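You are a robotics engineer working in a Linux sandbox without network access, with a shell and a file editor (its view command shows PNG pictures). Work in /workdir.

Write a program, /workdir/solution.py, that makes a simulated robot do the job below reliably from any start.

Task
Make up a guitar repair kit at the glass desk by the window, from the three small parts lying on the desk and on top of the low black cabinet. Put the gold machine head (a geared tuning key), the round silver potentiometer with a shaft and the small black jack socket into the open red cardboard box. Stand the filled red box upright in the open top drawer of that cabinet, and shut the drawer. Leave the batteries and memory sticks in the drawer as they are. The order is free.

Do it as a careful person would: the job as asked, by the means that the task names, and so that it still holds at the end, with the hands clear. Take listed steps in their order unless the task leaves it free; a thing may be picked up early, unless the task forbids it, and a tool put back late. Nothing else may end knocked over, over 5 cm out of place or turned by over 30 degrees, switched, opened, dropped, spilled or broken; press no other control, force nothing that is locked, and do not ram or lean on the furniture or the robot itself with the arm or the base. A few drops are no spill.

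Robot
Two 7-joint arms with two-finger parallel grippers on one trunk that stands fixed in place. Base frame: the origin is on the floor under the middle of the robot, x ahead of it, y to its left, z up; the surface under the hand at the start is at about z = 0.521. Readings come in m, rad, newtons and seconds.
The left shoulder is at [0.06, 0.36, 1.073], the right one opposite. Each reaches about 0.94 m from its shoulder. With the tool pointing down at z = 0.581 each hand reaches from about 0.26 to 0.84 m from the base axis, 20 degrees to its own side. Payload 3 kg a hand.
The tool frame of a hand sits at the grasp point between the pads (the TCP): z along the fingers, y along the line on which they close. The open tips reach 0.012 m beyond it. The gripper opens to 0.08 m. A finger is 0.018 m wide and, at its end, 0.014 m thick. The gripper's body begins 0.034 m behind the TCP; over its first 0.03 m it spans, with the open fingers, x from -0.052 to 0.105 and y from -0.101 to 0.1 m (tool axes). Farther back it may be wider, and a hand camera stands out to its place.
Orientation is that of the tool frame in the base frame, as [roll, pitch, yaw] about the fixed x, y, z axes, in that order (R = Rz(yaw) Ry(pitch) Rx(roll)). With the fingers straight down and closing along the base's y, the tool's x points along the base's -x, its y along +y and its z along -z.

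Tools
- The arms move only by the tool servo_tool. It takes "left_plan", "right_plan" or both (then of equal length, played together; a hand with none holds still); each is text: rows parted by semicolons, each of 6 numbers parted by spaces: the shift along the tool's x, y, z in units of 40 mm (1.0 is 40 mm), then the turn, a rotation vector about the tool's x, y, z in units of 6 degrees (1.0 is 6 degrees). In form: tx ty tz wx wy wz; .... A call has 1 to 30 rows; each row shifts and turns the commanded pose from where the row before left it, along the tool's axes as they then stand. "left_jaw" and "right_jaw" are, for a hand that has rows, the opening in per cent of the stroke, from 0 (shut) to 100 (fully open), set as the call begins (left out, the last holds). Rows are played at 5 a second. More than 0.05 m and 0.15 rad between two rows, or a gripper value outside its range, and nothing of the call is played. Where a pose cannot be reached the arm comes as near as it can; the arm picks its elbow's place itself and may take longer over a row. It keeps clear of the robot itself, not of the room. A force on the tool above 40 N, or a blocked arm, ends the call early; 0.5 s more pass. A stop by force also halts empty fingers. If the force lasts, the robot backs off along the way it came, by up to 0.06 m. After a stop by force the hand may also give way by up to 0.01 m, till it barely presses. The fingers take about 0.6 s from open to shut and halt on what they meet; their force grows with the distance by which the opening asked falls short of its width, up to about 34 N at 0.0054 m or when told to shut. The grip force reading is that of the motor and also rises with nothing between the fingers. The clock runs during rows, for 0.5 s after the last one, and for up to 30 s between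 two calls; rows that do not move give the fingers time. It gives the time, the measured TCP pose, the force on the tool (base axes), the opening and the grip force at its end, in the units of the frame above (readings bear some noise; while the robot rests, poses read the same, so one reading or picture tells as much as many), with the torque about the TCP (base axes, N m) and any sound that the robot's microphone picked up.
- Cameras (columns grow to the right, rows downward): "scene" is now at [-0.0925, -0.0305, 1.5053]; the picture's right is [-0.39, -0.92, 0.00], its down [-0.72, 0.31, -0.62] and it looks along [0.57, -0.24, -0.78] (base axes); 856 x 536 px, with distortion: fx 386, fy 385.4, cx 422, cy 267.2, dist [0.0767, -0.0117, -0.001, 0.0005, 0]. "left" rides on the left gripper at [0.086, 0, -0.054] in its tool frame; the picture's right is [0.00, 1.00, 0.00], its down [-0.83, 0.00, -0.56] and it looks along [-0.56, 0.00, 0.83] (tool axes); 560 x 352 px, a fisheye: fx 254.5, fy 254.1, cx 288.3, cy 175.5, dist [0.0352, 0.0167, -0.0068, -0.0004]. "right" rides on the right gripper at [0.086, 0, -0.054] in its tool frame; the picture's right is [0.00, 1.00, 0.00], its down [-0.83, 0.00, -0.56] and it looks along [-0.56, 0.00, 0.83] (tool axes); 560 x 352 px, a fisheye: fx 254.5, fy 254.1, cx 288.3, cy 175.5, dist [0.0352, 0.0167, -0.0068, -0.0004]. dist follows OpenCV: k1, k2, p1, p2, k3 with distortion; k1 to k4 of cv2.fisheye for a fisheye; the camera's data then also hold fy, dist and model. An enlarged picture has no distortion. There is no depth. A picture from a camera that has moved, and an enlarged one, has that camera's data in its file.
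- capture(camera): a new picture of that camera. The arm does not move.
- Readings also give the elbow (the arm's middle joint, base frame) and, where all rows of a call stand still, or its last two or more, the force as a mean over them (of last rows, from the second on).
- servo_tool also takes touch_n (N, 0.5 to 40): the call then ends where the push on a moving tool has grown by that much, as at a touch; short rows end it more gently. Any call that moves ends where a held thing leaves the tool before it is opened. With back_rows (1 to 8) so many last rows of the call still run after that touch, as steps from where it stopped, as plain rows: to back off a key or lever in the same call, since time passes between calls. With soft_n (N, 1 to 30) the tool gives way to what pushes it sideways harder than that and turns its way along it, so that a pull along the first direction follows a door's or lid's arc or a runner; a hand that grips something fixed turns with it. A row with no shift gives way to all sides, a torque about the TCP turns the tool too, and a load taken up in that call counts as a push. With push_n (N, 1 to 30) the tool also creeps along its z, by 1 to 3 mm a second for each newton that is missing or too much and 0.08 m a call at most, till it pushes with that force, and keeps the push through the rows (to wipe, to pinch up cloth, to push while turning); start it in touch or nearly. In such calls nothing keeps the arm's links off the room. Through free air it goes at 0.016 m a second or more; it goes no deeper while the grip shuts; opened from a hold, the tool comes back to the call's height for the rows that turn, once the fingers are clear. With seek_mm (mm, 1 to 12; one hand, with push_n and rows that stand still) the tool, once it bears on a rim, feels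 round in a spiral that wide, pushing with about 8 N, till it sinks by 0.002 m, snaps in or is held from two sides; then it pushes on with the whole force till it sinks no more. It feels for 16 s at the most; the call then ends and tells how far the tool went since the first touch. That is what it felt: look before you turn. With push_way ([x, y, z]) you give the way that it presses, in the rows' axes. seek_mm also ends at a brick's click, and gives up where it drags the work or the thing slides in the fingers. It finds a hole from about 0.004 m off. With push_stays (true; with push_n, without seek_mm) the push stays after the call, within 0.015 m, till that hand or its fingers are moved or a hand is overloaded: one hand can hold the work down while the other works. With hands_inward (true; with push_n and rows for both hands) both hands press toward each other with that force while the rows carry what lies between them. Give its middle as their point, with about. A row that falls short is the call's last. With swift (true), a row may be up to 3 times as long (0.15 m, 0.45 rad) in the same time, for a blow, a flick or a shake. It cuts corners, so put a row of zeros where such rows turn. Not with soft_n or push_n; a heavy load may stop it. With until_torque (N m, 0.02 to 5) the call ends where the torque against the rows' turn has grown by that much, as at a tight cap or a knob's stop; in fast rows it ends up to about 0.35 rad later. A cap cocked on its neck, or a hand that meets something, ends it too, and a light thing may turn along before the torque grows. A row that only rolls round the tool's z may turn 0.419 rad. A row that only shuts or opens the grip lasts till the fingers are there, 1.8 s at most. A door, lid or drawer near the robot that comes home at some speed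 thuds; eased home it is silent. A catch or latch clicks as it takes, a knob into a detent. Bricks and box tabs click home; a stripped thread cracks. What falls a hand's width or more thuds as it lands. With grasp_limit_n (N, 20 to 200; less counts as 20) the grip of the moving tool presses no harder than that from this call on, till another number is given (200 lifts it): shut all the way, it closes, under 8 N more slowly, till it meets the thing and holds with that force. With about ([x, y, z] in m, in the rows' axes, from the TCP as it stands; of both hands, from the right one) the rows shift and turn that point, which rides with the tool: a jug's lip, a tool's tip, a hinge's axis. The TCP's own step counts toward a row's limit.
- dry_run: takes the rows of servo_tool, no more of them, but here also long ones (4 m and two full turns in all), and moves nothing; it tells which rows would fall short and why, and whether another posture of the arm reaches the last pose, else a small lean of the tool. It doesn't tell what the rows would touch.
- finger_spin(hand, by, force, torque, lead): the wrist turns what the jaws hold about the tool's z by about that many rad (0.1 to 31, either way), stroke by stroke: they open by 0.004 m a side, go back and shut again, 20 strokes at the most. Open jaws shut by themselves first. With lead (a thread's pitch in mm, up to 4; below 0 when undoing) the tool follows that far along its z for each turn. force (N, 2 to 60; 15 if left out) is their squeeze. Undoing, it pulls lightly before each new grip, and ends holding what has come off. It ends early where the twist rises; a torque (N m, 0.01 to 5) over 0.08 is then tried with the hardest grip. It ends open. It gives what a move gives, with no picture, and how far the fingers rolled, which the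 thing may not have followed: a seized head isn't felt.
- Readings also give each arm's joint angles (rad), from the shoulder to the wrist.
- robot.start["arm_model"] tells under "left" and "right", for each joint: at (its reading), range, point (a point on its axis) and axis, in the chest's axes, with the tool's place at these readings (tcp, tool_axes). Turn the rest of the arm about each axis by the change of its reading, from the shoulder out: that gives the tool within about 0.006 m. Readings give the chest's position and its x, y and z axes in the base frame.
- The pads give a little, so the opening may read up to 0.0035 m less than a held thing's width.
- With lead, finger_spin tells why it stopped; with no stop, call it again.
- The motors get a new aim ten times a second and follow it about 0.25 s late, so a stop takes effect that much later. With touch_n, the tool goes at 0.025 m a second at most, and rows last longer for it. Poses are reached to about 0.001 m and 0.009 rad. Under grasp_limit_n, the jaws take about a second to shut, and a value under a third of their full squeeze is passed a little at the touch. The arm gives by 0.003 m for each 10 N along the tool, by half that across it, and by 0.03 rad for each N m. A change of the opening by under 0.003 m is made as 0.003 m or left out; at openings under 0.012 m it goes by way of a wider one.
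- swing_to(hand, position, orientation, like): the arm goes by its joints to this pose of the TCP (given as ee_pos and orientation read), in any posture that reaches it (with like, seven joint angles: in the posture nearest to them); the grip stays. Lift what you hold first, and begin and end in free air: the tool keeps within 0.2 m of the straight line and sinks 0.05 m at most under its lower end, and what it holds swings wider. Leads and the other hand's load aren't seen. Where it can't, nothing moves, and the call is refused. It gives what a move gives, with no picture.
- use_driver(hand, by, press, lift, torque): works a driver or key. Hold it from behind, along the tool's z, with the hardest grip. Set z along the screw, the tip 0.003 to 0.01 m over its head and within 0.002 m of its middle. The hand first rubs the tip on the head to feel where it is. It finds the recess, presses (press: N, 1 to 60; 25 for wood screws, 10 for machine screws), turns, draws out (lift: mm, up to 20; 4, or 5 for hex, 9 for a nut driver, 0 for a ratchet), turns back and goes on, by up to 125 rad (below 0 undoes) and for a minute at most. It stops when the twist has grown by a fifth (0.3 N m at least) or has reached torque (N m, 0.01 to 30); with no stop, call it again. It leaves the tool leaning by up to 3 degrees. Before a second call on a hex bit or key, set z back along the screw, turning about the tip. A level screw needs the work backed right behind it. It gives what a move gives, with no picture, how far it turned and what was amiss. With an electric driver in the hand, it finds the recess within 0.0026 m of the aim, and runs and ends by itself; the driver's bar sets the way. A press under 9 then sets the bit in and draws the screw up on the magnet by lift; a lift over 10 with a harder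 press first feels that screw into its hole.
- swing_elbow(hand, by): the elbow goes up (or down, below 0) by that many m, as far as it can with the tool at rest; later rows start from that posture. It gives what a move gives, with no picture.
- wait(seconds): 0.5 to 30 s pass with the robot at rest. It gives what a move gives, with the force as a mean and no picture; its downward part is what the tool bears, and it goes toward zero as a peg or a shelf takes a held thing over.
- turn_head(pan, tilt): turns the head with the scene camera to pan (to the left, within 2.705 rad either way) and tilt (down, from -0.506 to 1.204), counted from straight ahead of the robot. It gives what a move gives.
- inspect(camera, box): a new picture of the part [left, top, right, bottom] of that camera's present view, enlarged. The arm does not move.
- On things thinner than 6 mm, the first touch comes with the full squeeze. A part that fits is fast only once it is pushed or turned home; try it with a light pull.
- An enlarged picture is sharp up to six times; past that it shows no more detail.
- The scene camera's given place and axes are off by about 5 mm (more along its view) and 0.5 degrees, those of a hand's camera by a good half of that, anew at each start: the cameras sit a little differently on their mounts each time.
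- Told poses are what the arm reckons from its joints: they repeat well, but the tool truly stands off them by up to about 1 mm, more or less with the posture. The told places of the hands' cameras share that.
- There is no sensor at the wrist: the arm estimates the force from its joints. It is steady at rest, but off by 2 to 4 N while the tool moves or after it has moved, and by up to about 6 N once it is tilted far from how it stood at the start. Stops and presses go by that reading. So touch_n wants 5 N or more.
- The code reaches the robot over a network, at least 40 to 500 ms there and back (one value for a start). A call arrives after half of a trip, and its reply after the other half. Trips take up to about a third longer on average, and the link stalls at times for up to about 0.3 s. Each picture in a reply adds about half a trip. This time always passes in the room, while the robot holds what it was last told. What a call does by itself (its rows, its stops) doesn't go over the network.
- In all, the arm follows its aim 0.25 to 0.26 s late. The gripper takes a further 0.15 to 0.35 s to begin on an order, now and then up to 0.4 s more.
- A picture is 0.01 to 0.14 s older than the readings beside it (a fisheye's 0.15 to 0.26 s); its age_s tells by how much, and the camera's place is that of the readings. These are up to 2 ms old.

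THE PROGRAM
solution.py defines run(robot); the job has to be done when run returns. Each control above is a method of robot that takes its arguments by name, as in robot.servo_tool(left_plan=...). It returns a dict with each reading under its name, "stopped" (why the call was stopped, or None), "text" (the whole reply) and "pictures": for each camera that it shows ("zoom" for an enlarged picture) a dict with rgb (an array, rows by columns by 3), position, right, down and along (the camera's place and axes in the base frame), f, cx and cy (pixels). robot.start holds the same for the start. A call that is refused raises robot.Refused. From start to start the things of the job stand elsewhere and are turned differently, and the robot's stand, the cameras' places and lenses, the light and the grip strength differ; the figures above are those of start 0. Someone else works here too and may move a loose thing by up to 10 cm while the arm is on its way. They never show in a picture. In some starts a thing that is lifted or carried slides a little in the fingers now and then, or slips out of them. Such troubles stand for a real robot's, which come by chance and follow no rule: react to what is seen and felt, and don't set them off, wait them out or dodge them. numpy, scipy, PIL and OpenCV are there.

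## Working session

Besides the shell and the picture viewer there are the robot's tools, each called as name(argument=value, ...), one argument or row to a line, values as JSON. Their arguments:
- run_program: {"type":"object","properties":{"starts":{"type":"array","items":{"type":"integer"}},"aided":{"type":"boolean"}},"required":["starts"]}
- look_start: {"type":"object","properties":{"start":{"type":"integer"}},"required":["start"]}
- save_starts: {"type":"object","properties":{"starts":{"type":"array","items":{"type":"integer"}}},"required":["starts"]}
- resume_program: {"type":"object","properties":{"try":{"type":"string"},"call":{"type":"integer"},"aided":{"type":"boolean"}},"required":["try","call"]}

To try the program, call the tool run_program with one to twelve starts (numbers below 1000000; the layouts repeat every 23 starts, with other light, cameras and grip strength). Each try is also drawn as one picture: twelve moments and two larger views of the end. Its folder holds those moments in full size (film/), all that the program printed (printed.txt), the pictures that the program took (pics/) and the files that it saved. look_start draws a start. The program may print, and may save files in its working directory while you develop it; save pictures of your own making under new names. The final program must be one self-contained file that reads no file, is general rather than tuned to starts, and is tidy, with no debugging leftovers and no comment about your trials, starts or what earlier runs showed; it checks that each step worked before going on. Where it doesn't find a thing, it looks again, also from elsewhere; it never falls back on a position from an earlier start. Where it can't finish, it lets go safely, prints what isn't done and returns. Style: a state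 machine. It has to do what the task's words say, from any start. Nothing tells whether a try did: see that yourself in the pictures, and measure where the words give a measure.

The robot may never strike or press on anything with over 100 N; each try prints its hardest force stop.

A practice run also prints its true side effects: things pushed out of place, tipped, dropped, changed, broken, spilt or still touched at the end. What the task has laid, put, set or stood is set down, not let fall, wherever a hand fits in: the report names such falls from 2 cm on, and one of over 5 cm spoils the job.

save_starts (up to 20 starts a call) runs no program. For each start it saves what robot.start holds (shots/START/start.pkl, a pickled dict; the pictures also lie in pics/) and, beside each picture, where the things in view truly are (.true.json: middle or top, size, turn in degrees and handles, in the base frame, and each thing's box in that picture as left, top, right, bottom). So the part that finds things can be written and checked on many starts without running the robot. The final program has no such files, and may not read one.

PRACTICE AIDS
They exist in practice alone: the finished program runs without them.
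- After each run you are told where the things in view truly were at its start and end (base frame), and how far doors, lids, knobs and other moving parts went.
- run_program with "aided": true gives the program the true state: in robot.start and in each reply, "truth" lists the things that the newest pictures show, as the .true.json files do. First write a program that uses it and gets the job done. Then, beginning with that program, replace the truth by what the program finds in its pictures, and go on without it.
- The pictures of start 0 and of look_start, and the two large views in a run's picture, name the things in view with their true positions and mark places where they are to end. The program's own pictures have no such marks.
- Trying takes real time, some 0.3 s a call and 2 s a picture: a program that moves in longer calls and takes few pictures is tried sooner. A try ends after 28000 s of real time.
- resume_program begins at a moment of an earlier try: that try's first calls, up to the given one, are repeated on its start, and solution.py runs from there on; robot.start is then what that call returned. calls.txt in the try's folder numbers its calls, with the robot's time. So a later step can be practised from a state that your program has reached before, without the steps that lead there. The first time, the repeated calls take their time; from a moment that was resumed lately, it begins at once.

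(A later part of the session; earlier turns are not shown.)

```bash
cd /workdir; cat > summ.py <<'E'
import pickle, json, numpy as np, sys
for i in range(23):
    s=pickle.load(open(f'shots/{i}/start.pkl','rb'))
    T={}
    for c in ['scene','left','right']:
        for t in json.load(open(f'shots/{i}/pics/000_{c}.true.json'))['things']:
            T.setdefault(t['name'],dict(t,cams=''))['cams']+=c[0]
    print('---',i,'L',s['left_ee_pos'],s['left_orientation'],'R',s['right_ee_pos'],s['right_orientation'],s['head pan, tilt'],s['chest position'])
    for n,t in T.items():
        print('   ',n[:22].ljust(22),{k:v for k,v in t.items() if k not in('name','box','moves')})
E
python3 summ.py
```

```text
--- 0 L [0.4052, 0.0656, 1.0691] [-3.141, 0.0, 3.141] R [0.46, -0.4121, 1.1393] [3.138, 0.002, 3.135] [-0.403, 0.901] [-0.0, 0.0002, 1.073]
    spare machine head     {'centre': [0.767, -0.546, 0.708], 'size': [0.018, 0.043, 0.036], 'yaw': 86.0, 'tilt': 0, 'foot_top_z': [0.69, 0.726], 'cams': 'slr'}
    tea box                {'centre': [0.699, -0.05, 0.789], 'size': [0.14, 0.066, 0.078], 'yaw': -157.0, 'tilt': 0, 'foot_top_z': [0.75, 0.828], 'cams': 'slr'}
    two hundred fifty k po {'centre': [0.62, 0.28, 0.765], 'size': [0.024, 0.029, 0.03], 'yaw': 68.0, 'tilt': 0, 'foot_top_z': [0.75, 0.78], 'cams': 'slr'}
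    jack socket            {'centre': [0.756, 0.09, 0.758], 'size': [0.018, 0.032, 0.016], 'yaw': -72.0, 'tilt': 0, 'foot_top_z': [0.75, 0.766], 'cams': 'slr'}
    vcab                   {'top': [0.579, -0.488, 0.521], 'size': [0.299, 0.378], 'yaw': -90.0, 'cams': 'slr'}
    vase cabinet top drawe {'centre': [0.52, -0.488, 0.563], 'handles': [[0.342, -0.478, 0.625]], 'axis': [-1.0, 0.0, 0.0], 'now': 0.3, 'shut_open': [0.0, 0.328], 'cams': 'slr'}
--- 1 L [0.623, 0.1444, 1.0841] [3.141, 0.0, 3.142] R [0.5022, -0.2848, 1.0437] [-3.141, 0.0, 3.142] [-0.065, 0.805] [0.0001, -0.0, 1.073]
    spare machine head     {'centre': [0.772, -0.51, 0.708], 'size': [0.018, 0.043, 0.036], 'yaw': -148.0, 'tilt': 0, 'foot_top_z': [0.69, 0.726], 'cams': 'slr'}
    tea box                {'centre': [0.748, 0.092, 0.789], 'size': [0.14, 0.066, 0.078], 'yaw': -52.0, 'tilt': 0, 'foot_top_z': [0.75, 0.828], 'cams': 'slr'}
    two hundred fifty k po {'centre': [0.706, 0.266, 0.765], 'size': [0.024, 0.029, 0.03], 'yaw': 41.0, 'tilt': 0, 'foot_top_z': [0.75, 0.78], 'cams': 'slr'}
    jack socket            {'centre': [0.666, 0.321, 0.758], 'size': [0.018, 0.032, 0.016], 'yaw': 126.0, 'tilt': 0, 'foot_top_z': [0.75, 0.766], 'cams': 'slr'}
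    vcab                   {'top': [0.579, -0.388, 0.521], 'size': [0.299, 0.378], 'yaw': -90.0, 'cams': 'slr'}
    vase cabinet top drawe {'centre': [0.52, -0.388, 0.563], 'handles': [[0.342, -0.378, 0.625]], 'axis': [-1.0, 0.0, 0.0], 'now': 0.3, 'shut_open': [0.0, 0.328], 'cams': 'slr'}
    desk lamp arm          {'centre': [0.913, 0.139, 1.136], 'handles': [[0.913, -0.243, 1.099]], 'axis': [1.0, 0.0, 0.0], 'pivot': [0.913, 0.014, 1.127], 'now': -0.0, 'shut_open': [-25.0, 20.0], 'cams': 'slr'}
    desk lamp switch       {'centre': [0.871, 0.014, 0.791], 'handles': [[0.871, 0.003, 0.793]], 'axis': [1.0, 0.0, 0.0], 'pivot': [0.871, 0.014, 0.79], 'now': 7.0, 'shut_open': [-7.0, 7.0], 'cams': 'slr'}
    desk lamp              {'centre': [0.913, 0.014, 0.933], 'size': [0.144, 0.144, 0.365], 'yaw': 0.0, 'tilt': 0, 'foot_top_z': [0.75, 1.115], 'cams': 'slr'}
--- 2 L [0.601, 0.2262, 1.1176] [3.141, 0.0, -3.142] R [0.5577, -0.276, 1.1457] [3.141, 0.0, 3.141] [-0.033, 0.894] [-0.0, -0.0, 1.0729]
    spare machine head     {'centre': [0.878, -0.257, 0.708], 'size': [0.018, 0.043, 0.036], 'yaw': -10.0, 'tilt': 0, 'foot_top_z': [0.69, 0.726], 'cams': 'slr'}
    tea box                {'centre': [0.836, 0.089, 0.789], 'size': [0.14, 0.066, 0.078], 'yaw': -50.0, 'tilt': 0, 'foot_top_z': [0.75, 0.828], 'cams': 'slr'}
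    two hundred fifty k po {'centre': [0.879, 0.366, 0.765], 'size': [0.024, 0.029, 0.03], 'yaw': 67.0, 'tilt': 0, 'foot_top_z': [0.75, 0.78], 'cams': 'slr'}
    jack socket            {'centre': [0.849, 0.262, 0.758], 'size': [0.018, 0.032, 0.016], 'yaw': 162.0, 'tilt': 0, 'foot_top_z': [0.75, 0.766], 'cams': 'slr'}
    vcab                   {'top': [0.729, -0.338, 0.521], 'size': [0.299, 0.378], 'yaw': -90.0, 'cams': 'slr'}
    vase cabinet top drawe {'centre': [0.67, -0.338, 0.563], 'handles': [[0.492, -0.328, 0.625]], 'axis': [-1.0, 0.0, 0.0], 'now': 0.3, 'shut_open': [0.0, 0.328], 'cams': 'slr'}
--- 3 L [0.4064, 0.0573, 1.1058] [3.14, 0.0, 3.14] R [0.4317, -0.2825, 1.1426] [3.141, 0.0, 3.142] [-0.058, 0.925] [-0.0, -0.0, 1.0728]
    spare machine head     {'centre': [0.794, -0.431, 0.708], 'size': [0.018, 0.043, 0.036], 'yaw': 180.0, 'tilt': 0, 'foot_top_z': [0.69, 0.726], 'cams': 'slr'}
    tea box                {'centre': [0.71, -0.109, 0.789], 'size': [0.14, 0.066, 0.078], 'yaw': -107.0, 'tilt': 0, 'foot_top_z': [0.75, 0.828], 'cams': 'slr'}
    two hundred fifty k po {'centre': [0.578, 0.347, 0.765], 'size': [0.024, 0.029, 0.03], 'yaw': 89.0, 'tilt': 0, 'foot_top_z': [0.75, 0.78], 'cams': 'slr'}
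    jack socket            {'centre': [0.835, 0.331, 0.758], 'size': [0.018, 0.032, 0.016], 'yaw': 144.0, 'tilt': 0, 'foot_top_z': [0.75, 0.766], 'cams': 'slr'}
    vcab                   {'top': [0.579, -0.438, 0.521], 'size': [0.299, 0.378], 'yaw': -90.0, 'cams': 'slr'}
    vase cabinet top drawe {'centre': [0.52, -0.438, 0.563], 'handles': [[0.342, -0.428, 0.625]], 'axis': [-1.0, 0.0, 0.0], 'now': 0.3, 'shut_open': [0.0, 0.328], 'cams': 'slr'}
--- 4 L [0.5829, 0.1177, 1.0941] [3.142, 0.0, 3.141] R [0.479, -0.3227, 1.0892] [-3.142, -0.002, 3.142] [-0.051, 1.045] [0.0, 0.0, 1.0731]
    spare machine head     {'centre': [0.779, -0.347, 0.708], 'size': [0.018, 0.043, 0.036], 'yaw': -7.0, 'tilt': 0, 'foot_top_z': [0.69, 0.726], 'cams': 'slr'}
    tea box                {'centre': [0.59, 0.207, 0.789], 'size': [0.14, 0.066, 0.078], 'yaw': 155.0, 'tilt': 0, 'foot_top_z': [0.75, 0.828], 'cams': 'slr'}
    two hundred fifty k po {'centre': [0.774, 0.143, 0.765], 'size': [0.024, 0.029, 0.03], 'yaw': 85.0, 'tilt': 0, 'foot_top_z': [0.75, 0.78], 'cams': 'slr'}
    jack socket            {'centre': [0.697, 0.289, 0.758], 'size': [0.018, 0.032, 0.016], 'yaw': -39.0, 'tilt': 0, 'foot_top_z': [0.75, 0.766], 'cams': 'slr'}
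    vcab                   {'top': [0.579, -0.388, 0.521], 'size': [0.299, 0.378], 'yaw': -90.0, 'cams': 'slr'}
    vase cabinet top drawe {'centre': [0.52, -0.388, 0.563], 'handles': [[0.342, -0.378, 0.625]], 'axis': [-1.0, 0.0, 0.0], 'now': 0.3, 'shut_open': [0.0, 0.328], 'cams': 'slr'}
    desk lamp switch       {'centre': [0.871, 0.014, 0.791], 'handles': [[0.871, 0.003, 0.793]], 'axis': [1.0, 0.0, 0.0], 'pivot': [0.871, 0.014, 0.79], 'now': 7.0, 'shut_open': [-7.0, 7.0], 'cams': 'slr'}
--- 5 L [0.5571, 0.0049, 1.08] [3.142, 0.0, -3.142] R [0.435, -0.3982, 1.1308] [-3.141, 0.0, -3.142] [-0.15, 0.894] [0.0001, 0.0, 1.073]
    spare machine head     {'centre': [0.896, -0.646, 0.708], 'size': [0.018, 0.043, 0.036], 'yaw': 130.0, 'tilt': 0, 'foot_top_z': [0.69, 0.726], 'cams': 'slr'}
    tea box                {'centre': [0.565, -0.045, 0.789], 'size': [0.14, 0.066, 0.078], 'yaw': 91.0, 'tilt': 0, 'foot_top_z': [0.75, 0.828], 'cams': 'slr'}
    two hundred fifty k po {'centre': [0.712, 0.16, 0.765], 'size': [0.024, 0.029, 0.03], 'yaw': 123.0, 'tilt': 0, 'foot_top_z': [0.75, 0.78], 'cams': 'slr'}
    jack socket            {'centre': [0.837, 0.12, 0.758], 'size': [0.018, 0.032, 0.016], 'yaw': -78.0, 'tilt': 0, 'foot_top_z': [0.75, 0.766], 'cams': 'slr'}
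    vcab                   {'top': [0.579, -0.488, 0.521], 'size': [0.299, 0.378], 'yaw': -90.0, 'cams': 'slr'}
    vase cabinet top drawe {'centre': [0.52, -0.488, 0.563], 'handles': [[0.342, -0.478, 0.625]], 'axis': [-1.0, 0.0, 0.0], 'now': 0.3, 'shut_open': [0.0, 0.328], 'cams': 'slr'}
    desk lamp arm          {'centre': [0.913, 0.039, 1.136], 'handles': [[0.913, -0.343, 1.099]], 'axis': [1.0, 0.0, 0.0], 'pivot': [0.913, -0.086, 1.127], 'now': -0.0, 'shut_open': [-25.0, 20.0], 'cams': 'slr'}
    desk lamp switch       {'centre': [0.871, -0.086, 0.791], 'handles': [[0.871, -0.097, 0.793]], 'axis': [1.0, 0.0, 0.0], 'pivot': [0.871, -0.086, 0.79], 'now': 7.0, 'shut_open': [-7.0, 7.0], 'cams': 'slr'}
--- 6 L [0.4091, -0.0338, 1.0463] [-3.141, 0.0, 3.142] R [0.4105, -0.4461, 1.0963] [3.141, -0.002, 3.141] [-0.262, 0.836] [-0.0, 0.0001, 1.0731]
    spare machine head     {'centre': [0.834, -0.634, 0.708], 'size': [0.018, 0.043, 0.036], 'yaw': 160.0, 'tilt': 0, 'foot_top_z': [0.69, 0.726], 'cams': 'slr'}
    tea box                {'centre': [0.626, -0.192, 0.789], 'size': [0.14, 0.066, 0.078], 'yaw': 127.0, 'tilt': 0, 'foot_top_z': [0.75, 0.828], 'cams': 'slr'}
    two hundred fifty k po {'centre': [0.555, 0.22, 0.765], 'size': [0.024, 0.029, 0.03], 'yaw': -64.0, 'tilt': 0, 'foot_top_z': [0.75, 0.78], 'cams': 'slr'}
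    jack socket            {'centre': [0.772, 0.086, 0.758], 'size': [0.018, 0.032, 0.016], 'yaw': -166.0, 'tilt': 0, 'foot_top_z': [0.75, 0.766], 'cams': 'slr'}
    vcab                   {'top': [0.579, -0.538, 0.521], 'size': [0.299, 0.378], 'yaw': -90.0, 'cams': 'slr'}
    vase cabinet top drawe {'centre': [0.52, -0.538, 0.563], 'handles': [[0.342, -0.528, 0.625]], 'axis': [-1.0, 0.0, 0.0], 'now': 0.3, 'shut_open': [0.0, 0.328], 'cams': 'slr'}
--- 7 L [0.6669, 0.1219, 1.0549] [-3.141, 0.0, 3.141] R [0.5528, -0.2615, 1.1196] [3.141, 0.0, 3.141] [-0.176, 0.764] [-0.0, -0.0001, 1.0729]
    spare machine head     {'centre': [0.908, -0.389, 0.708], 'size': [0.018, 0.043, 0.036], 'yaw': 136.0, 'tilt': 0, 'foot_top_z': [0.69, 0.726], 'cams': 'slr'}
    tea box                {'centre': [0.698, 0.117, 0.789], 'size': [0.14, 0.066, 0.078], 'yaw': -47.0, 'tilt': 0, 'foot_top_z': [0.75, 0.828], 'cams': 'slr'}
    two hundred fifty k po {'centre': [0.771, 0.319, 0.765], 'size': [0.024, 0.029, 0.03], 'yaw': 57.0, 'tilt': 0, 'foot_top_z': [0.75, 0.78], 'cams': 'slr'}
    jack socket            {'centre': [0.7, 0.269, 0.758], 'size': [0.018, 0.032, 0.016], 'yaw': -153.0, 'tilt': 0, 'foot_top_z': [0.75, 0.766], 'cams': 'slr'}
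    vcab                   {'top': [0.679, -0.388, 0.521], 'size': [0.299, 0.378], 'yaw': -90.0, 'cams': 'slr'}
    vase cabinet top drawe {'centre': [0.62, -0.388, 0.563], 'handles': [[0.442, -0.378, 0.625]], 'axis': [-1.0, 0.0, 0.0], 'now': 0.3, 'shut_open': [0.0, 0.328], 'cams': 'slr'}
    desk lamp arm          {'centre': [1.013, 0.139, 1.136], 'handles': [[1.013, -0.243, 1.099]], 'axis': [1.0, 0.0, 0.0], 'pivot': [1.013, 0.014, 1.127], 'now': -0.0, 'shut_open': [-25.0, 20.0], 'cams': 'slr'}
    desk lamp switch       {'centre': [0.971, 0.014, 0.791], 'handles': [[0.971, 0.003, 0.793]], 'axis': [1.0, 0.0, 0.0], 'pivot': [0.971, 0.014, 0.79], 'now': 7.0, 'shut_open': [-7.0, 7.0], 'cams': 'slr'}
    desk lamp              {'centre': [1.013, 0.014, 0.933], 'size': [0.144, 0.144, 0.365], 'yaw': 0.0, 'tilt': 0, 'foot_top_z': [0.75, 1.115], 'cams': 'slr'}
--- 8 L [0.5055, 0.1818, 1.1222] [3.142, 0.0, 3.142] R [0.5357, -0.3509, 1.0802] [-3.142, 0.0, -3.141] [-0.051, 0.869] [-0.0, -0.0, 1.073]
    spare machine head     {'centre': [0.918, -0.311, 0.708], 'size': [0.018, 0.043, 0.036], 'yaw': 13.0, 'tilt': 0, 'foot_top_z': [0.69, 0.726], 'cams': 'slr'}
    tea box                {'centre': [0.819, 0.026, 0.789], 'size': [0.14, 0.066, 0.078], 'yaw': -174.0, 'tilt': 0, 'foot_top_z': [0.75, 0.828], 'cams': 'slr'}
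    two hundred fifty k po {'centre': [0.787, 0.197, 0.765], 'size': [0.024, 0.029, 0.03], 'yaw': -44.0, 'tilt': 0, 'foot_top_z': [0.75, 0.78], 'cams': 'slr'}
    jack socket            {'centre': [0.949, 0.284, 0.758], 'size': [0.018, 0.032, 0.016], 'yaw': -156.0, 'tilt': 0, 'foot_top_z': [0.75, 0.766], 'cams': 'slr'}
    vcab                   {'top': [0.679, -0.388, 0.521], 'size': [0.299, 0.378], 'yaw': -90.0, 'cams': 'slr'}
    vase cabinet top drawe {'centre': [0.62, -0.388, 0.563], 'handles': [[0.442, -0.378, 0.625]], 'axis': [-1.0, 0.0, 0.0], 'now': 0.3, 'shut_open': [0.0, 0.328], 'cams': 'slr'}
--- 9 L [0.6351, 0.2095, 1.0992] [-3.142, 0.0, 3.142] R [0.5878, -0.3647, 1.0845] [-3.141, 0.0, 3.141] [-0.077, 0.869] [0.0, 0.0001, 1.0729]
    spare machine head     {'centre': [0.899, -0.235, 0.708], 'size': [0.018, 0.043, 0.036], 'yaw': 154.0, 'tilt': 0, 'foot_top_z': [0.69, 0.726], 'cams': 'slr'}
    tea box                {'centre': [0.736, 0.182, 0.789], 'size': [0.14, 0.066, 0.078], 'yaw': -140.0, 'tilt': 0, 'foot_top_z': [0.75, 0.828], 'cams': 'slr'}
    two hundred fifty k po {'centre': [0.62, 0.257, 0.765], 'size': [0.024, 0.029, 0.03], 'yaw': -162.0, 'tilt': 0, 'foot_top_z': [0.75, 0.78], 'cams': 'slr'}
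    jack socket            {'centre': [0.854, 0.29, 0.758], 'size': [0.018, 0.032, 0.016], 'yaw': -75.0, 'tilt': 0, 'foot_top_z': [0.75, 0.766], 'cams': 'slr'}
    vcab                   {'top': [0.579, -0.388, 0.521], 'size': [0.299, 0.378], 'yaw': -90.0, 'cams': 'slr'}
    vase cabinet top drawe {'centre': [0.52, -0.388, 0.563], 'handles': [[0.342, -0.378, 0.625]], 'axis': [-1.0, 0.0, 0.0], 'now': 0.3, 'shut_open': [0.0, 0.328], 'cams': 'slr'}
    desk lamp arm          {'centre': [0.913, 0.139, 1.136], 'handles': [[0.913, -0.243, 1.099]], 'axis': [1.0, 0.0, 0.0], 'pivot': [0.913, 0.014, 1.127], 'now': -0.0, 'shut_open': [-25.0, 20.0], 'cams': 'slr'}
    printer power button   {'centre': [0.697, -0.78, 1.055], 'handles': [[0.694, -0.78, 1.055]], 'axis': [1.0, 0.0, 0.0], 'now': -0.0, 'shut_open': [0.0, 0.002], 'cams': 'slr'}
    desk lamp switch       {'centre': [0.871, 0.014, 0.791], 'handles': [[0.871, 0.003, 0.793]], 'axis': [1.0, 0.0, 0.0], 'pivot': [0.871, 0.014, 0.79], 'now': 7.0, 'shut_open': [-7.0, 7.0], 'cams': 'slr'}
    silk orchids           {'centre': [1.025, -0.417, 1.036], 'size': [0.117, 0.228, 0.673], 'yaw': 0.0, 'tilt': 0, 'foot_top_z': [0.696, 1.377], 'cams': 'slr'}
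--- 10 L [0.6814, 0.1354, 1.0872] [-3.142, 0.002, -3.14] R [0.4909, -0.3203, 1.1454] [3.141, 0.0, -3.141] [-0.056, 0.976] [-0.0002, 0.0, 1.0731]
    spare machine head     {'centre': [0.847, -0.519, 0.708], 'size': [0.018, 0.043, 0.036], 'yaw': -43.0, 'tilt': 0, 'foot_top_z': [0.69, 0.726], 'cams': 'slr'}
    tea box                {'centre': [0.737, 0.014, 0.789], 'size': [0.14, 0.066, 0.078], 'yaw': 50.0, 'tilt': 0, 'foot_top_z': [0.75, 0.828], 'cams': 'slr'}
    two hundred fifty k po {'centre': [0.667, 0.181, 0.765], 'size': [0.024, 0.029, 0.03], 'yaw': -70.0, 'tilt': 0, 'foot_top_z': [0.75, 0.78], 'cams': 'slr'}
    jack socket            {'centre': [0.812, 0.277, 0.758], 'size': [0.018, 0.032, 0.016], 'yaw': 74.0, 'tilt': 0, 'foot_top_z': [0.75, 0.766], 'cams': 'slr'}
    vcab                   {'top': [0.579, -0.388, 0.521], 'size': [0.299, 0.378], 'yaw': -90.0, 'cams': 'slr'}
    vase cabinet top drawe {'centre': [0.52, -0.388, 0.563], 'handles': [[0.342, -0.378, 0.625]], 'axis': [-1.0, 0.0, 0.0], 'now': 0.3, 'shut_open': [0.0, 0.328], 'cams': 'slr'}
    desk lamp switch       {'centre': [0.871, 0.014, 0.791], 'handles': [[0.871, 0.003, 0.793]], 'axis': [1.0, 0.0, 0.0], 'pivot': [0.871, 0.014, 0.79], 'now': 7.0, 'shut_open': [-7.0, 7.0], 'cams': 'slr'}
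    desk lamp              {'centre': [0.913, 0.014, 0.933], 'size': [0.144, 0.144, 0.365], 'yaw': 0.0, 'tilt': 0, 'foot_top_z': [0.75, 1.115], 'cams': 'slr'}
--- 11 L [0.6068, 0.2036, 1.093] [-3.142, -0.002, 3.14] R [0.491, -0.2622, 1.1172] [3.141, 0.0, -3.141] [-0.038, 0.876] [0.0001, -0.0001, 1.073]
    spare machine head     {'centre': [0.923, -0.496, 0.708], 'size': [0.018, 0.043, 0.036], 'yaw': 20.0, 'tilt': 0, 'foot_top_z': [0.69, 0.726], 'cams': 'slr'}
    tea box                {'centre': [0.82, 0.151, 0.789], 'size': [0.14, 0.066, 0.078], 'yaw': 44.0, 'tilt': 0, 'foot_top_z': [0.75, 0.828], 'cams': 'slr'}
< truncated lines 96-101 >
...001, 1.0729]
    spare machine head     {'centre': [0.907, -0.409, 0.708], 'size': [0.018, 0.043, 0.036], 'yaw': -24.0, 'tilt': 0, 'foot_top_z': [0.69, 0.726], 'cams': 'slr'}
    tea box                {'centre': [0.601, -0.062, 0.789], 'size': [0.14, 0.066, 0.078], 'yaw': -161.0, 'tilt': 0, 'foot_top_z': [0.75, 0.828], 'cams': 'slr'}
    two hundred fifty k po {'centre': [0.633, 0.228, 0.765], 'size': [0.024, 0.029, 0.03], 'yaw': 172.0, 'tilt': 0, 'foot_top_z': [0.75, 0.78], 'cams': 'slr'}
    jack socket            {'centre': [0.889, 0.293, 0.758], 'size': [0.018, 0.032, 0.016], 'yaw': -155.0, 'tilt': 0, 'foot_top_z': [0.75, 0.766], 'cams': 'slr'}
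    vcab                   {'top': [0.579, -0.438, 0.521], 'size': [0.299, 0.378], 'yaw': -90.0, 'cams': 'slr'}
    vase cabinet top drawe {'centre': [0.52, -0.438, 0.563], 'handles': [[0.342, -0.428, 0.625]], 'axis': [-1.0, 0.0, 0.0], 'now': 0.3, 'shut_open': [0.0, 0.328], 'cams': 'slr'}
    desk lamp arm          {'centre': [0.913, 0.089, 1.136], 'handles': [[0.913, -0.293, 1.099]], 'axis': [1.0, 0.0, 0.0], 'pivot': [0.913, -0.036, 1.127], 'now': -0.0, 'shut_open': [-25.0, 20.0], 'cams': 'slr'}
    desk lamp switch       {'centre': [0.871, -0.036, 0.791], 'handles': [[0.871, -0.047, 0.793]], 'axis': [1.0, 0.0, 0.0], 'pivot': [0.871, -0.036, 0.79], 'now': 7.0, 'shut_open': [-7.0, 7.0], 'cams': 'slr'}
    printer power button   {'centre': [0.697, -0.83, 1.055], 'handles': [[0.694, -0.83, 1.055]], 'axis': [1.0, 0.0, 0.0], 'now': -0.0, 'shut_open': [0.0, 0.002], 'cams': 'slr'}
    desk lamp              {'centre': [0.913, -0.036, 0.933], 'size': [0.144, 0.144, 0.365], 'yaw': 0.0, 'tilt': 0, 'foot_top_z': [0.75, 1.115], 'cams': 'slr'}
--- 13 L [0.6228, 0.1188, 1.0919] [3.142, 0.0, -3.141] R [0.4337, -0.2912, 1.103] [-3.142, 0.0, 3.141] [-0.269, 0.93] [-0.0001, 0.0, 1.0729]
    spare machine head     {'centre': [0.683, -0.416, 0.708], 'size': [0.018, 0.043, 0.036], 'yaw': -70.0, 'tilt': 0, 'foot_top_z': [0.69, 0.726], 'cams': 'slr'}
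    tea box                {'centre': [0.722, -0.006, 0.789], 'size': [0.14, 0.066, 0.078], 'yaw': -96.0, 'tilt': 0, 'foot_top_z': [0.75, 0.828], 'cams': 'slr'}
    two hundred fifty k po {'centre': [0.784, 0.227, 0.765], 'size': [0.024, 0.029, 0.03], 'yaw': 95.0, 'tilt': 0, 'foot_top_z': [0.75, 0.78], 'cams': 'slr'}
    jack socket            {'centre': [0.593, 0.271, 0.758], 'size': [0.018, 0.032, 0.016], 'yaw': -112.0, 'tilt': 0, 'foot_top_z': [0.75, 0.766], 'cams': 'slr'}
    vcab                   {'top': [0.579, -0.388, 0.521], 'size': [0.299, 0.378], 'yaw': -90.0, 'cams': 'slr'}
    vase cabinet top drawe {'centre': [0.52, -0.388, 0.563], 'handles': [[0.342, -0.378, 0.625]], 'axis': [-1.0, 0.0, 0.0], 'now': 0.3, 'shut_open': [0.0, 0.328], 'cams': 'slr'}
    desk lamp arm          {'centre': [0.913, 0.139, 1.136], 'handles': [[0.913, -0.243, 1.099]], 'axis': [1.0, 0.0, 0.0], 'pivot': [0.913, 0.014, 1.127], 'now': -0.0, 'shut_open': [-25.0, 20.0], 'cams': 'slr'}
    desk lamp switch       {'centre': [0.871, 0.014, 0.791], 'handles': [[0.871, 0.003, 0.793]], 'axis': [1.0, 0.0, 0.0], 'pivot': [0.871, 0.014, 0.79], 'now': 7.0, 'shut_open': [-7.0, 7.0], 'cams': 'slr'}
    desk lamp              {'centre': [0.913, 0.014, 0.933], 'size': [0.144, 0.144, 0.365], 'yaw': 0.0, 'tilt': 0, 'foot_top_z': [0.75, 1.115], 'cams': 'slr'}
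--- 14 L [0.4086, 0.0431, 1.0945] [-3.14, 0.002, -3.141] R [0.4575, -0.2929, 1.092] [3.142, 0.0, -3.142] [0.045, 0.934] [0.0, -0.0002, 1.073]
    spare machine head     {'centre': [0.779, -0.351, 0.708], 'size': [0.018, 0.043, 0.036], 'yaw': 167.0, 'tilt': 0, 'foot_top_z': [0.69, 0.726], 'cams': 'slr'}
    tea box                {'centre': [0.796, -0.034, 0.789], 'size': [0.14, 0.066, 0.078], 'yaw': 164.0, 'tilt': 0, 'foot_top_z': [0.75, 0.828], 'cams': 'slr'}
    two hundred fifty k po {'centre': [0.616, 0.314, 0.765], 'size': [0.024, 0.029, 0.03], 'yaw': 78.0, 'tilt': 0, 'foot_top_z': [0.75, 0.78], 'cams': 'slr'}
    jack socket            {'centre': [0.934, 0.263, 0.758], 'size': [0.018, 0.032, 0.016], 'yaw': 23.0, 'tilt': 0, 'foot_top_z': [0.75, 0.766], 'cams': 'slr'}
    vcab                   {'top': [0.629, -0.438, 0.521], 'size': [0.299, 0.378], 'yaw': -90.0, 'cams': 'slr'}
    vase cabinet top drawe {'centre': [0.57, -0.438, 0.563], 'handles': [[0.392, -0.428, 0.625]], 'axis': [-1.0, 0.0, 0.0], 'now': 0.3, 'shut_open': [0.0, 0.328], 'cams': 'slr'}
--- 15 L [0.6788, 0.145, 1.1005] [3.141, 0.0, 3.141] R [0.5021, -0.3763, 1.0625] [3.14, 0.0, 3.142] [-0.398, 0.845] [-0.0001, -0.0, 1.0729]
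    spare machine head     {'centre': [0.893, -0.529, 0.708], 'size': [0.018, 0.043, 0.036], 'yaw': -37.0, 'tilt': 0, 'foot_top_z': [0.69, 0.726], 'cams': 'slr'}
    tea box                {'centre': [0.807, 0.068, 0.789], 'size': [0.14, 0.066, 0.078], 'yaw': -146.0, 'tilt': 0, 'foot_top_z': [0.75, 0.828], 'cams': 'slr'}
    two hundred fifty k po {'centre': [0.655, 0.18, 0.765], 'size': [0.024, 0.029, 0.03], 'yaw': 174.0, 'tilt': 0, 'foot_top_z': [0.75, 0.78], 'cams': 'slr'}
    jack socket            {'centre': [0.778, 0.232, 0.758], 'size': [0.018, 0.032, 0.016], 'yaw': -56.0, 'tilt': 0, 'foot_top_z': [0.75, 0.766], 'cams': 'slr'}
    vcab                   {'top': [0.579, -0.488, 0.521], 'size': [0.299, 0.378], 'yaw': -90.0, 'cams': 'slr'}
    vase cabinet top drawe {'centre': [0.52, -0.488, 0.563], 'handles': [[0.342, -0.478, 0.625]], 'axis': [-1.0, 0.0, 0.0], 'now': 0.3, 'shut_open': [0.0, 0.328], 'cams': 'slr'}
    desk lamp arm          {'centre': [0.913, 0.039, 1.136], 'handles': [[0.913, -0.343, 1.099]], 'axis': [1.0, 0.0, 0.0], 'pivot': [0.913, -0.086, 1.127], 'now': -0.0, 'shut_open': [-25.0, 20.0], 'cams': 'slr'}
    desk lamp switch       {'centre': [0.871, -0.086, 0.791], 'handles': [[0.871, -0.097, 0.793]], 'axis': [1.0, 0.0, 0.0], 'pivot': [0.871, -0.086, 0.79], 'now': 7.0, 'shut_open': [-7.0, 7.0], 'cams': 'slr'}
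--- 16 L [0.3929, 0.3998, 1.0757] [3.142, 0.0, 3.14] R [0.5396, 0.0448, 1.1299] [3.14, 0.0, 3.141] [0.288, 0.808] [-0.0, 0.0001, 1.0732]
    spare machine head     {'centre': [0.937, 0.227, 0.708], 'size': [0.018, 0.043, 0.036], 'yaw': -165.0, 'tilt': 0, 'foot_top_z': [0.69, 0.726], 'cams': 'slr'}
    tea box                {'centre': [0.534, 0.319, 0.789], 'size': [0.14, 0.066, 0.078], 'yaw': 174.0, 'tilt': 0, 'foot_top_z': [0.75, 0.828], 'cams': 'slr'}
    two hundred fifty k po {'centre': [0.326, 0.585, 0.765], 'size': [0.024, 0.029, 0.03], 'yaw': -101.0, 'tilt': 0, 'foot_top_z': [0.75, 0.78], 'cams': 'slr'}
    jack socket            {'centre': [0.447, 0.668, 0.758], 'size': [0.018, 0.032, 0.016], 'yaw': 65.0, 'tilt': 0, 'foot_top_z': [0.75, 0.766], 'cams': 'slr'}
    vcab                   {'top': [0.719, 0.1, 0.521], 'size': [0.299, 0.378], 'yaw': -45.0, 'cams': 'slr'}
    vase cabinet top drawe {'centre': [0.678, 0.058, 0.563], 'handles': [[0.544, -0.061, 0.625]], 'axis': [-0.71, -0.71, 0.0], 'now': 0.3, 'shut_open': [0.0, 0.328], 'cams': 'slr'}
    desk lamp arm          {'centre': [0.583, 0.708, 1.136], 'handles': [[0.853, 0.438, 1.099]], 'axis': [0.71, 0.71, 0.0], 'pivot': [0.671, 0.62, 1.127], 'now': -0.0, 'shut_open': [-25.0, 20.0], 'cams': 'slr'}
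    desk lamp switch       {'centre': [0.641, 0.59, 0.791], 'handles': [[0.649, 0.583, 0.793]], 'axis': [0.71, 0.71, 0.0], 'pivot': [0.641, 0.59, 0.79], 'now': 7.0, 'shut_open': [-7.0, 7.0], 'cams': 'slr'}
--- 17 L [0.5976, 0.1382, 1.0586] [3.142, 0.0, 3.141] R [0.4731, -0.272, 1.0566] [3.14, -0.001, 3.142] [-0.124, 0.901] [-0.0001, 0.0001, 1.073]
    spare machine head     {'centre': [0.877, -0.271, 0.708], 'size': [0.018, 0.043, 0.036], 'yaw': 171.0, 'tilt': 0, 'foot_top_z': [0.69, 0.726], 'cams': 'slr'}
    tea box                {'centre': [0.605, 0.014, 0.789], 'size': [0.14, 0.066, 0.078], 'yaw': 18.0, 'tilt': 0, 'foot_top_z': [0.75, 0.828], 'cams': 'slr'}
    two hundred fifty k po {'centre': [0.842, 0.194, 0.765], 'size': [0.024, 0.029, 0.03], 'yaw': 92.0, 'tilt': 0, 'foot_top_z': [0.75, 0.78], 'cams': 'slr'}
    jack socket            {'centre': [0.866, 0.27, 0.758], 'size': [0.018, 0.032, 0.016], 'yaw': -26.0, 'tilt': 0, 'foot_top_z': [0.75, 0.766], 'cams': 'slr'}
    vcab                   {'top': [0.579, -0.388, 0.521], 'size': [0.299, 0.378], 'yaw': -90.0, 'cams': 'slr'}
    vase cabinet top drawe {'centre': [0.52, -0.388, 0.563], 'handles': [[0.342, -0.378, 0.625]], 'axis': [-1.0, 0.0, 0.0], 'now': 0.3, 'shut_open': [0.0, 0.328], 'cams': 'slr'}
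    desk lamp arm          {'centre': [0.913, 0.139, 1.136], 'handles': [[0.913, -0.243, 1.099]], 'axis': [1.0, 0.0, 0.0], 'pivot': [0.913, 0.014, 1.127], 'now': -0.0, 'shut_open': [-25.0, 20.0], 'cams': 'slr'}
    desk lamp switch       {'centre': [0.871, 0.014, 0.791], 'handles': [[0.871, 0.003, 0.793]], 'axis': [1.0, 0.0, 0.0], 'pivot': [0.871, 0.014, 0.79], 'now': 7.0, 'shut_open': [-7.0, 7.0], 'cams': 'slr'}
    desk lamp              {'centre': [0.913, 0.014, 0.933], 'size': [0.144, 0.144, 0.365], 'yaw': 0.0, 'tilt': 0, 'foot_top_z': [0.75, 1.115], 'cams': 'slr'}
--- 18 L [0.3321, 0.0502, 1.132] [3.142, 0.0, 3.141] R [0.5183, -0.326, 1.1417] [-3.142, -0.001, -3.141] [0.002, 0.997] [0.0, -0.0001, 1.073]
    spare machine head     {'centre': [0.759, -0.31, 0.708], 'size': [0.018, 0.043, 0.036], 'yaw': 26.0, 'tilt': 0, 'foot_top_z': [0.69, 0.726], 'cams': 'slr'}
    tea box                {'centre': [0.621, 0.053, 0.789], 'size': [0.14, 0.066, 0.078], 'yaw': -4.0, 'tilt': 0, 'foot_top_z': [0.75, 0.828], 'cams': 'slr'}
    two hundred fifty k po {'centre': [0.597, 0.292, 0.765], 'size': [0.024, 0.029, 0.03], 'yaw': -99.0, 'tilt': 0, 'foot_top_z': [0.75, 0.78], 'cams': 'slr'}
    jack socket            {'centre': [0.729, 0.218, 0.758], 'size': [0.018, 0.032, 0.016], 'yaw': -55.0, 'tilt': 0, 'foot_top_z': [0.75, 0.766], 'cams': 'slr'}
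    vcab                   {'top': [0.579, -0.388, 0.521], 'size': [0.299, 0.378], 'yaw': -90.0, 'cams': 'slr'}
    vase cabinet top drawe {'centre': [0.52, -0.388, 0.563], 'handles': [[0.342, -0.378, 0.625]], 'axis': [-1.0, 0.0, 0.0], 'now': 0.3, 'shut_open': [0.0, 0.328], 'cams': 'slr'}
--- 19 L [0.5713, 0.1791, 1.1133] [-3.141, 0.0, -3.141] R [0.5022, -0.1998, 1.148] [-3.142, 0.0, -3.141] [-0.209, 0.895] [0.0, 0.0002, 1.0731]
    spare machine head     {'centre': [0.866, -0.319, 0.708], 'size': [0.018, 0.043, 0.036], 'yaw': -151.0, 'tilt': 0, 'foot_top_z': [0.69, 0.726], 'cams': 'slr'}
    tea box                {'centre': [0.825, 0.095, 0.789], 'size': [0.14, 0.066, 0.078], 'yaw': 127.0, 'tilt': 0, 'foot_top_z': [0.75, 0.828], 'cams': 'slr'}
    two hundred fifty k po {'centre': [0.971, 0.354, 0.765], 'size': [0.024, 0.029, 0.03], 'yaw': 87.0, 'tilt': 0, 'foot_top_z': [0.75, 0.78], 'cams': 'slr'}
    jack socket            {'centre': [0.921, 0.322, 0.758], 'size': [0.018, 0.032, 0.016], 'yaw': 122.0, 'tilt': 0, 'foot_top_z': [0.75, 0.766], 'cams': 'slr'}
    vcab                   {'top': [0.729, -0.238, 0.521], 'size': [0.299, 0.378], 'yaw': -90.0, 'cams': 'slr'}
    vase cabinet top drawe {'centre': [0.67, -0.238, 0.563], 'handles': [[0.492, -0.228, 0.625]], 'axis': [-1.0, 0.0, 0.0], 'now': 0.3, 'shut_open': [0.0, 0.328], 'cams': 'slr'}
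--- 20 L [0.6138, 0.1423, 1.0495] [3.141, 0.0, -3.141] R [0.5014, -0.3266, 1.0456] [3.141, 0.0, -3.141] [-0.033, 1.044] [-0.0003, -0.0001, 1.0731]
    spare machine head     {'centre': [0.88, -0.29, 0.708], 'size': [0.018, 0.043, 0.036], 'yaw': -69.0, 'tilt': 0, 'foot_top_z': [0.69, 0.726], 'cams': 'slr'}
    tea box                {'centre': [0.671, -0.15, 0.789], 'size': [0.14, 0.066, 0.078], 'yaw': -7.0, 'tilt': 0, 'foot_top_z': [0.75, 0.828], 'cams': 'slr'}
    two hundred fifty k po {'centre': [0.775, 0.259, 0.765], 'size': [0.024, 0.029, 0.03], 'yaw': 98.0, 'tilt': 0, 'foot_top_z': [0.75, 0.78], 'cams': 'slr'}
    jack socket            {'centre': [0.738, 0.305, 0.758], 'size': [0.018, 0.032, 0.016], 'yaw': -96.0, 'tilt': 0, 'foot_top_z': [0.75, 0.766], 'cams': 'slr'}
    vcab                   {'top': [0.629, -0.438, 0.521], 'size': [0.299, 0.378], 'yaw': -90.0, 'cams': 'slr'}
    vase cabinet top drawe {'centre': [0.57, -0.438, 0.563], 'handles': [[0.392, -0.428, 0.625]], 'axis': [-1.0, 0.0, 0.0], 'now': 0.3, 'shut_open': [0.0, 0.328], 'cams': 'slr'}
    desk lamp switch       {'centre': [0.921, -0.036, 0.791], 'handles': [[0.921, -0.047, 0.793]], 'axis': [1.0, 0.0, 0.0], 'pivot': [0.921, -0.036, 0.79], 'now': 7.0, 'shut_open': [-7.0, 7.0], 'cams': 'slr'}
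--- 21 L [0.5451, -0.0353, 1.0893] [3.141, 0.0, 3.142] R [0.4655, -0.421, 1.0887] [3.142, 0.0, -3.141] [-0.503, 0.841] [0.0, -0.0, 1.0729]
    spare machine head     {'centre': [0.82, -0.509, 0.708], 'size': [0.018, 0.043, 0.036], 'yaw': -60.0, 'tilt': 0, 'foot_top_z': [0.69, 0.726], 'cams': 'slr'}
    tea box                {'centre': [0.716, -0.237, 0.789], 'size': [0.14, 0.066, 0.078], 'yaw': -177.0, 'tilt': 0, 'foot_top_z': [0.75, 0.828], 'cams': 'slr'}
    two hundred fifty k po {'centre': [0.745, 0.062, 0.765], 'size': [0.024, 0.029, 0.03], 'yaw': 122.0, 'tilt': 0, 'foot_top_z': [0.75, 0.78], 'cams': 'slr'}
    jack socket            {'centre': [0.845, 0.047, 0.758], 'size': [0.018, 0.032, 0.016], 'yaw': -141.0, 'tilt': 0, 'foot_top_z': [0.75, 0.766], 'cams': 'slr'}
    vcab                   {'top': [0.629, -0.538, 0.521], 'size': [0.299, 0.378], 'yaw': -90.0, 'cams': 'slr'}
    vase cabinet top drawe {'centre': [0.57, -0.538, 0.563], 'handles': [[0.392, -0.528, 0.625]], 'axis': [-1.0, 0.0, 0.0], 'now': 0.3, 'shut_open': [0.0, 0.328], 'cams': 'slr'}
    desk lamp arm          {'centre': [0.963, -0.011, 1.136], 'handles': [[0.963, -0.393, 1.099]], 'axis': [1.0, 0.0, 0.0], 'pivot': [0.963, -0.136, 1.127], 'now': -0.0, 'shut_open': [-25.0, 20.0], 'cams': 'slr'}
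--- 22 L [0.4146, 0.5315, 1.1344] [-3.141, 0.0, -3.141] R [0.5831, 0.0398, 1.0396] [3.142, 0.0, 3.14] [1.199, 0.923] [0.0, 0.0, 1.073]
    spare machine head     {'centre': [0.702, 0.766, 0.708], 'size': [0.018, 0.043, 0.036], 'yaw': 65.0, 'tilt': 0, 'foot_top_z': [0.69, 0.726], 'cams': 'slr'}
    tea box                {'centre': [0.363, 0.852, 0.789], 'size': [0.14, 0.066, 0.078], 'yaw': -121.0, 'tilt': 0, 'foot_top_z': [0.75, 0.828], 'cams': 'slr'}
    two hundred fifty k po {'centre': [-0.008, 1.132, 0.765], 'size': [0.024, 0.029, 0.03], 'yaw': -167.0, 'tilt': 0, 'foot_top_z': [0.75, 0.78], 'cams': 'slr'}
    vcab                   {'top': [0.472, 0.559, 0.521], 'size': [0.299, 0.378], 'yaw': -45.0, 'cams': 'slr'}
    vase cabinet top drawe {'centre': [0.43, 0.518, 0.563], 'handles': [[0.297, 0.399, 0.625]], 'axis': [-0.71, -0.71, 0.0], 'now': 0.3, 'shut_open': [0.0, 0.328], 'cams': 'slr'}
    printer power button   {'centre': [0.832, 0.365, 1.055], 'handles': [[0.83, 0.363, 1.055]], 'axis': [0.71, 0.71, 0.0], 'now': -0.0, 'shut_open': [0.0, 0.002], 'cams': 'slr'}
```

```bash
cd /workdir; cat > summ.py <<'E'
import pickle, json, numpy as np, sys
def truth(i):
    T={}
    for c in ['scene','left','right']:
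        for t in json.load(open(f'shots/{i}/pics/000_{c}.true.json'))['things']:
            T.setdefault(t['name'],dict(t,cams=''))
    return T
if __name__=='__main__':
  for i in range(23):
    s=pickle.load(open(f'shots/{i}/start.pkl','rb'))
    T=truth(i)
    o=np.array(T['vcab']['top'][:2]); a=np.radians(T['vcab']['yaw']+90)
    R=np.array([[np.cos(a),-np.sin(a)],[np.sin(a),np.cos(a)]])
    out=f'{i:2d} o={o} a={np.degrees(a):.0f} '
    for n in ['spare machine head','tea box','two hundred fifty k potentiometer','jack socket']:
        if n in T:
            p=R.T@(np.array(T[n]['centre'][:2])-o)
            out+=f"| {p[0]:.3f} {p[1]:.3f} {T[n]['yaw']-np.degrees(a):.0f} "
    print(out)
E
python3 summ.py
python3 -c "
from PIL import Image
for k in range(2):
    W=Image.new('RGB',(3*640,4*400))
    for j in range(12):
        i=k*12+j
        if i>22: break
        W.paste(Image.open(f'shots/{i}/pics/000_scene.png').resize((640,400)),((j%3)*640,(j//3)*400))
    W.save(f'/tmp/m{k}.png')
"
```

```text
 0 o=[ 0.579 -0.488] a=0 | 0.188 -0.058 86 | 0.120 0.438 -157 | 0.041 0.768 68 | 0.177 0.578 -72 
 1 o=[ 0.579 -0.388] a=0 | 0.193 -0.122 -148 | 0.169 0.480 -52 | 0.127 0.654 41 | 0.087 0.709 126 
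 2 o=[ 0.729 -0.338] a=0 | 0.149 0.081 -10 | 0.107 0.427 -50 | 0.150 0.704 67 | 0.120 0.600 162 
 3 o=[ 0.579 -0.438] a=0 | 0.215 0.007 180 | 0.131 0.329 -107 | -0.001 0.785 89 | 0.256 0.769 144 
 4 o=[ 0.579 -0.388] a=0 | 0.200 0.041 -7 | 0.011 0.595 155 | 0.195 0.531 85 | 0.118 0.677 -39 
 5 o=[ 0.579 -0.488] a=0 | 0.317 -0.158 130 | -0.014 0.443 91 | 0.133 0.648 123 | 0.258 0.608 -78 
 6 o=[ 0.579 -0.538] a=0 | 0.255 -0.096 160 | 0.047 0.346 127 | -0.024 0.758 -64 | 0.193 0.624 -166 
 7 o=[ 0.679 -0.388] a=0 | 0.229 -0.001 136 | 0.019 0.505 -47 | 0.092 0.707 57 | 0.021 0.657 -153 
 8 o=[ 0.679 -0.388] a=0 | 0.239 0.077 13 | 0.140 0.414 -174 | 0.108 0.585 -44 | 0.270 0.672 -156 
 9 o=[ 0.579 -0.388] a=0 | 0.320 0.153 154 | 0.157 0.570 -140 | 0.041 0.645 -162 | 0.275 0.678 -75 
10 o=[ 0.579 -0.388] a=0 | 0.268 -0.131 -43 | 0.158 0.402 50 | 0.088 0.569 -70 | 0.233 0.665 74 
11 o=[ 0.679 -0.388] a=0 | 0.244 -0.108 20 | 0.141 0.539 44 | 0.030 0.734 -24 | 0.212 0.659 87 
12 o=[ 0.579 -0.438] a=0 | 0.328 0.029 -24 | 0.022 0.376 -161 | 0.054 0.666 172 | 0.310 0.731 -155 
13 o=[ 0.579 -0.388] a=0 | 0.104 -0.028 -70 | 0.143 0.382 -96 | 0.205 0.615 95 | 0.014 0.659 -112 
14 o=[ 0.629 -0.438] a=0 | 0.150 0.087 167 | 0.167 0.404 164 | -0.013 0.752 78 | 0.305 0.701 23 
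15 o=[ 0.579 -0.488] a=0 | 0.314 -0.041 -37 | 0.228 0.556 -146 | 0.076 0.668 174 | 0.199 0.720 -56 
16 o=[0.719 0.1  ] a=45 | 0.244 -0.064 -210 | 0.024 0.286 129 | 0.065 0.621 -146 | 0.209 0.594 20 
17 o=[ 0.579 -0.388] a=0 | 0.298 0.117 171 | 0.026 0.402 18 | 0.263 0.582 92 | 0.287 0.658 -26 
18 o=[ 0.579 -0.388] a=0 | 0.180 0.078 26 | 0.042 0.441 -4 | 0.018 0.680 -99 | 0.150 0.606 -55 
19 o=[ 0.729 -0.238] a=0 | 0.137 -0.081 -151 | 0.096 0.333 127 | 0.242 0.592 87 | 0.192 0.560 122 
20 o=[ 0.629 -0.438] a=0 | 0.251 0.148 -69 | 0.042 0.288 -7 | 0.146 0.697 98 | 0.109 0.743 -96 
21 o=[ 0.629 -0.538] a=0 | 0.191 0.029 -60 | 0.087 0.301 -177 | 0.116 0.600 122 | 0.216 0.585 -141 
22 o=[0.472 0.559] a=45 | 0.309 -0.016 20 | 0.130 0.284 -166 | 0.066 0.745 -212 
```

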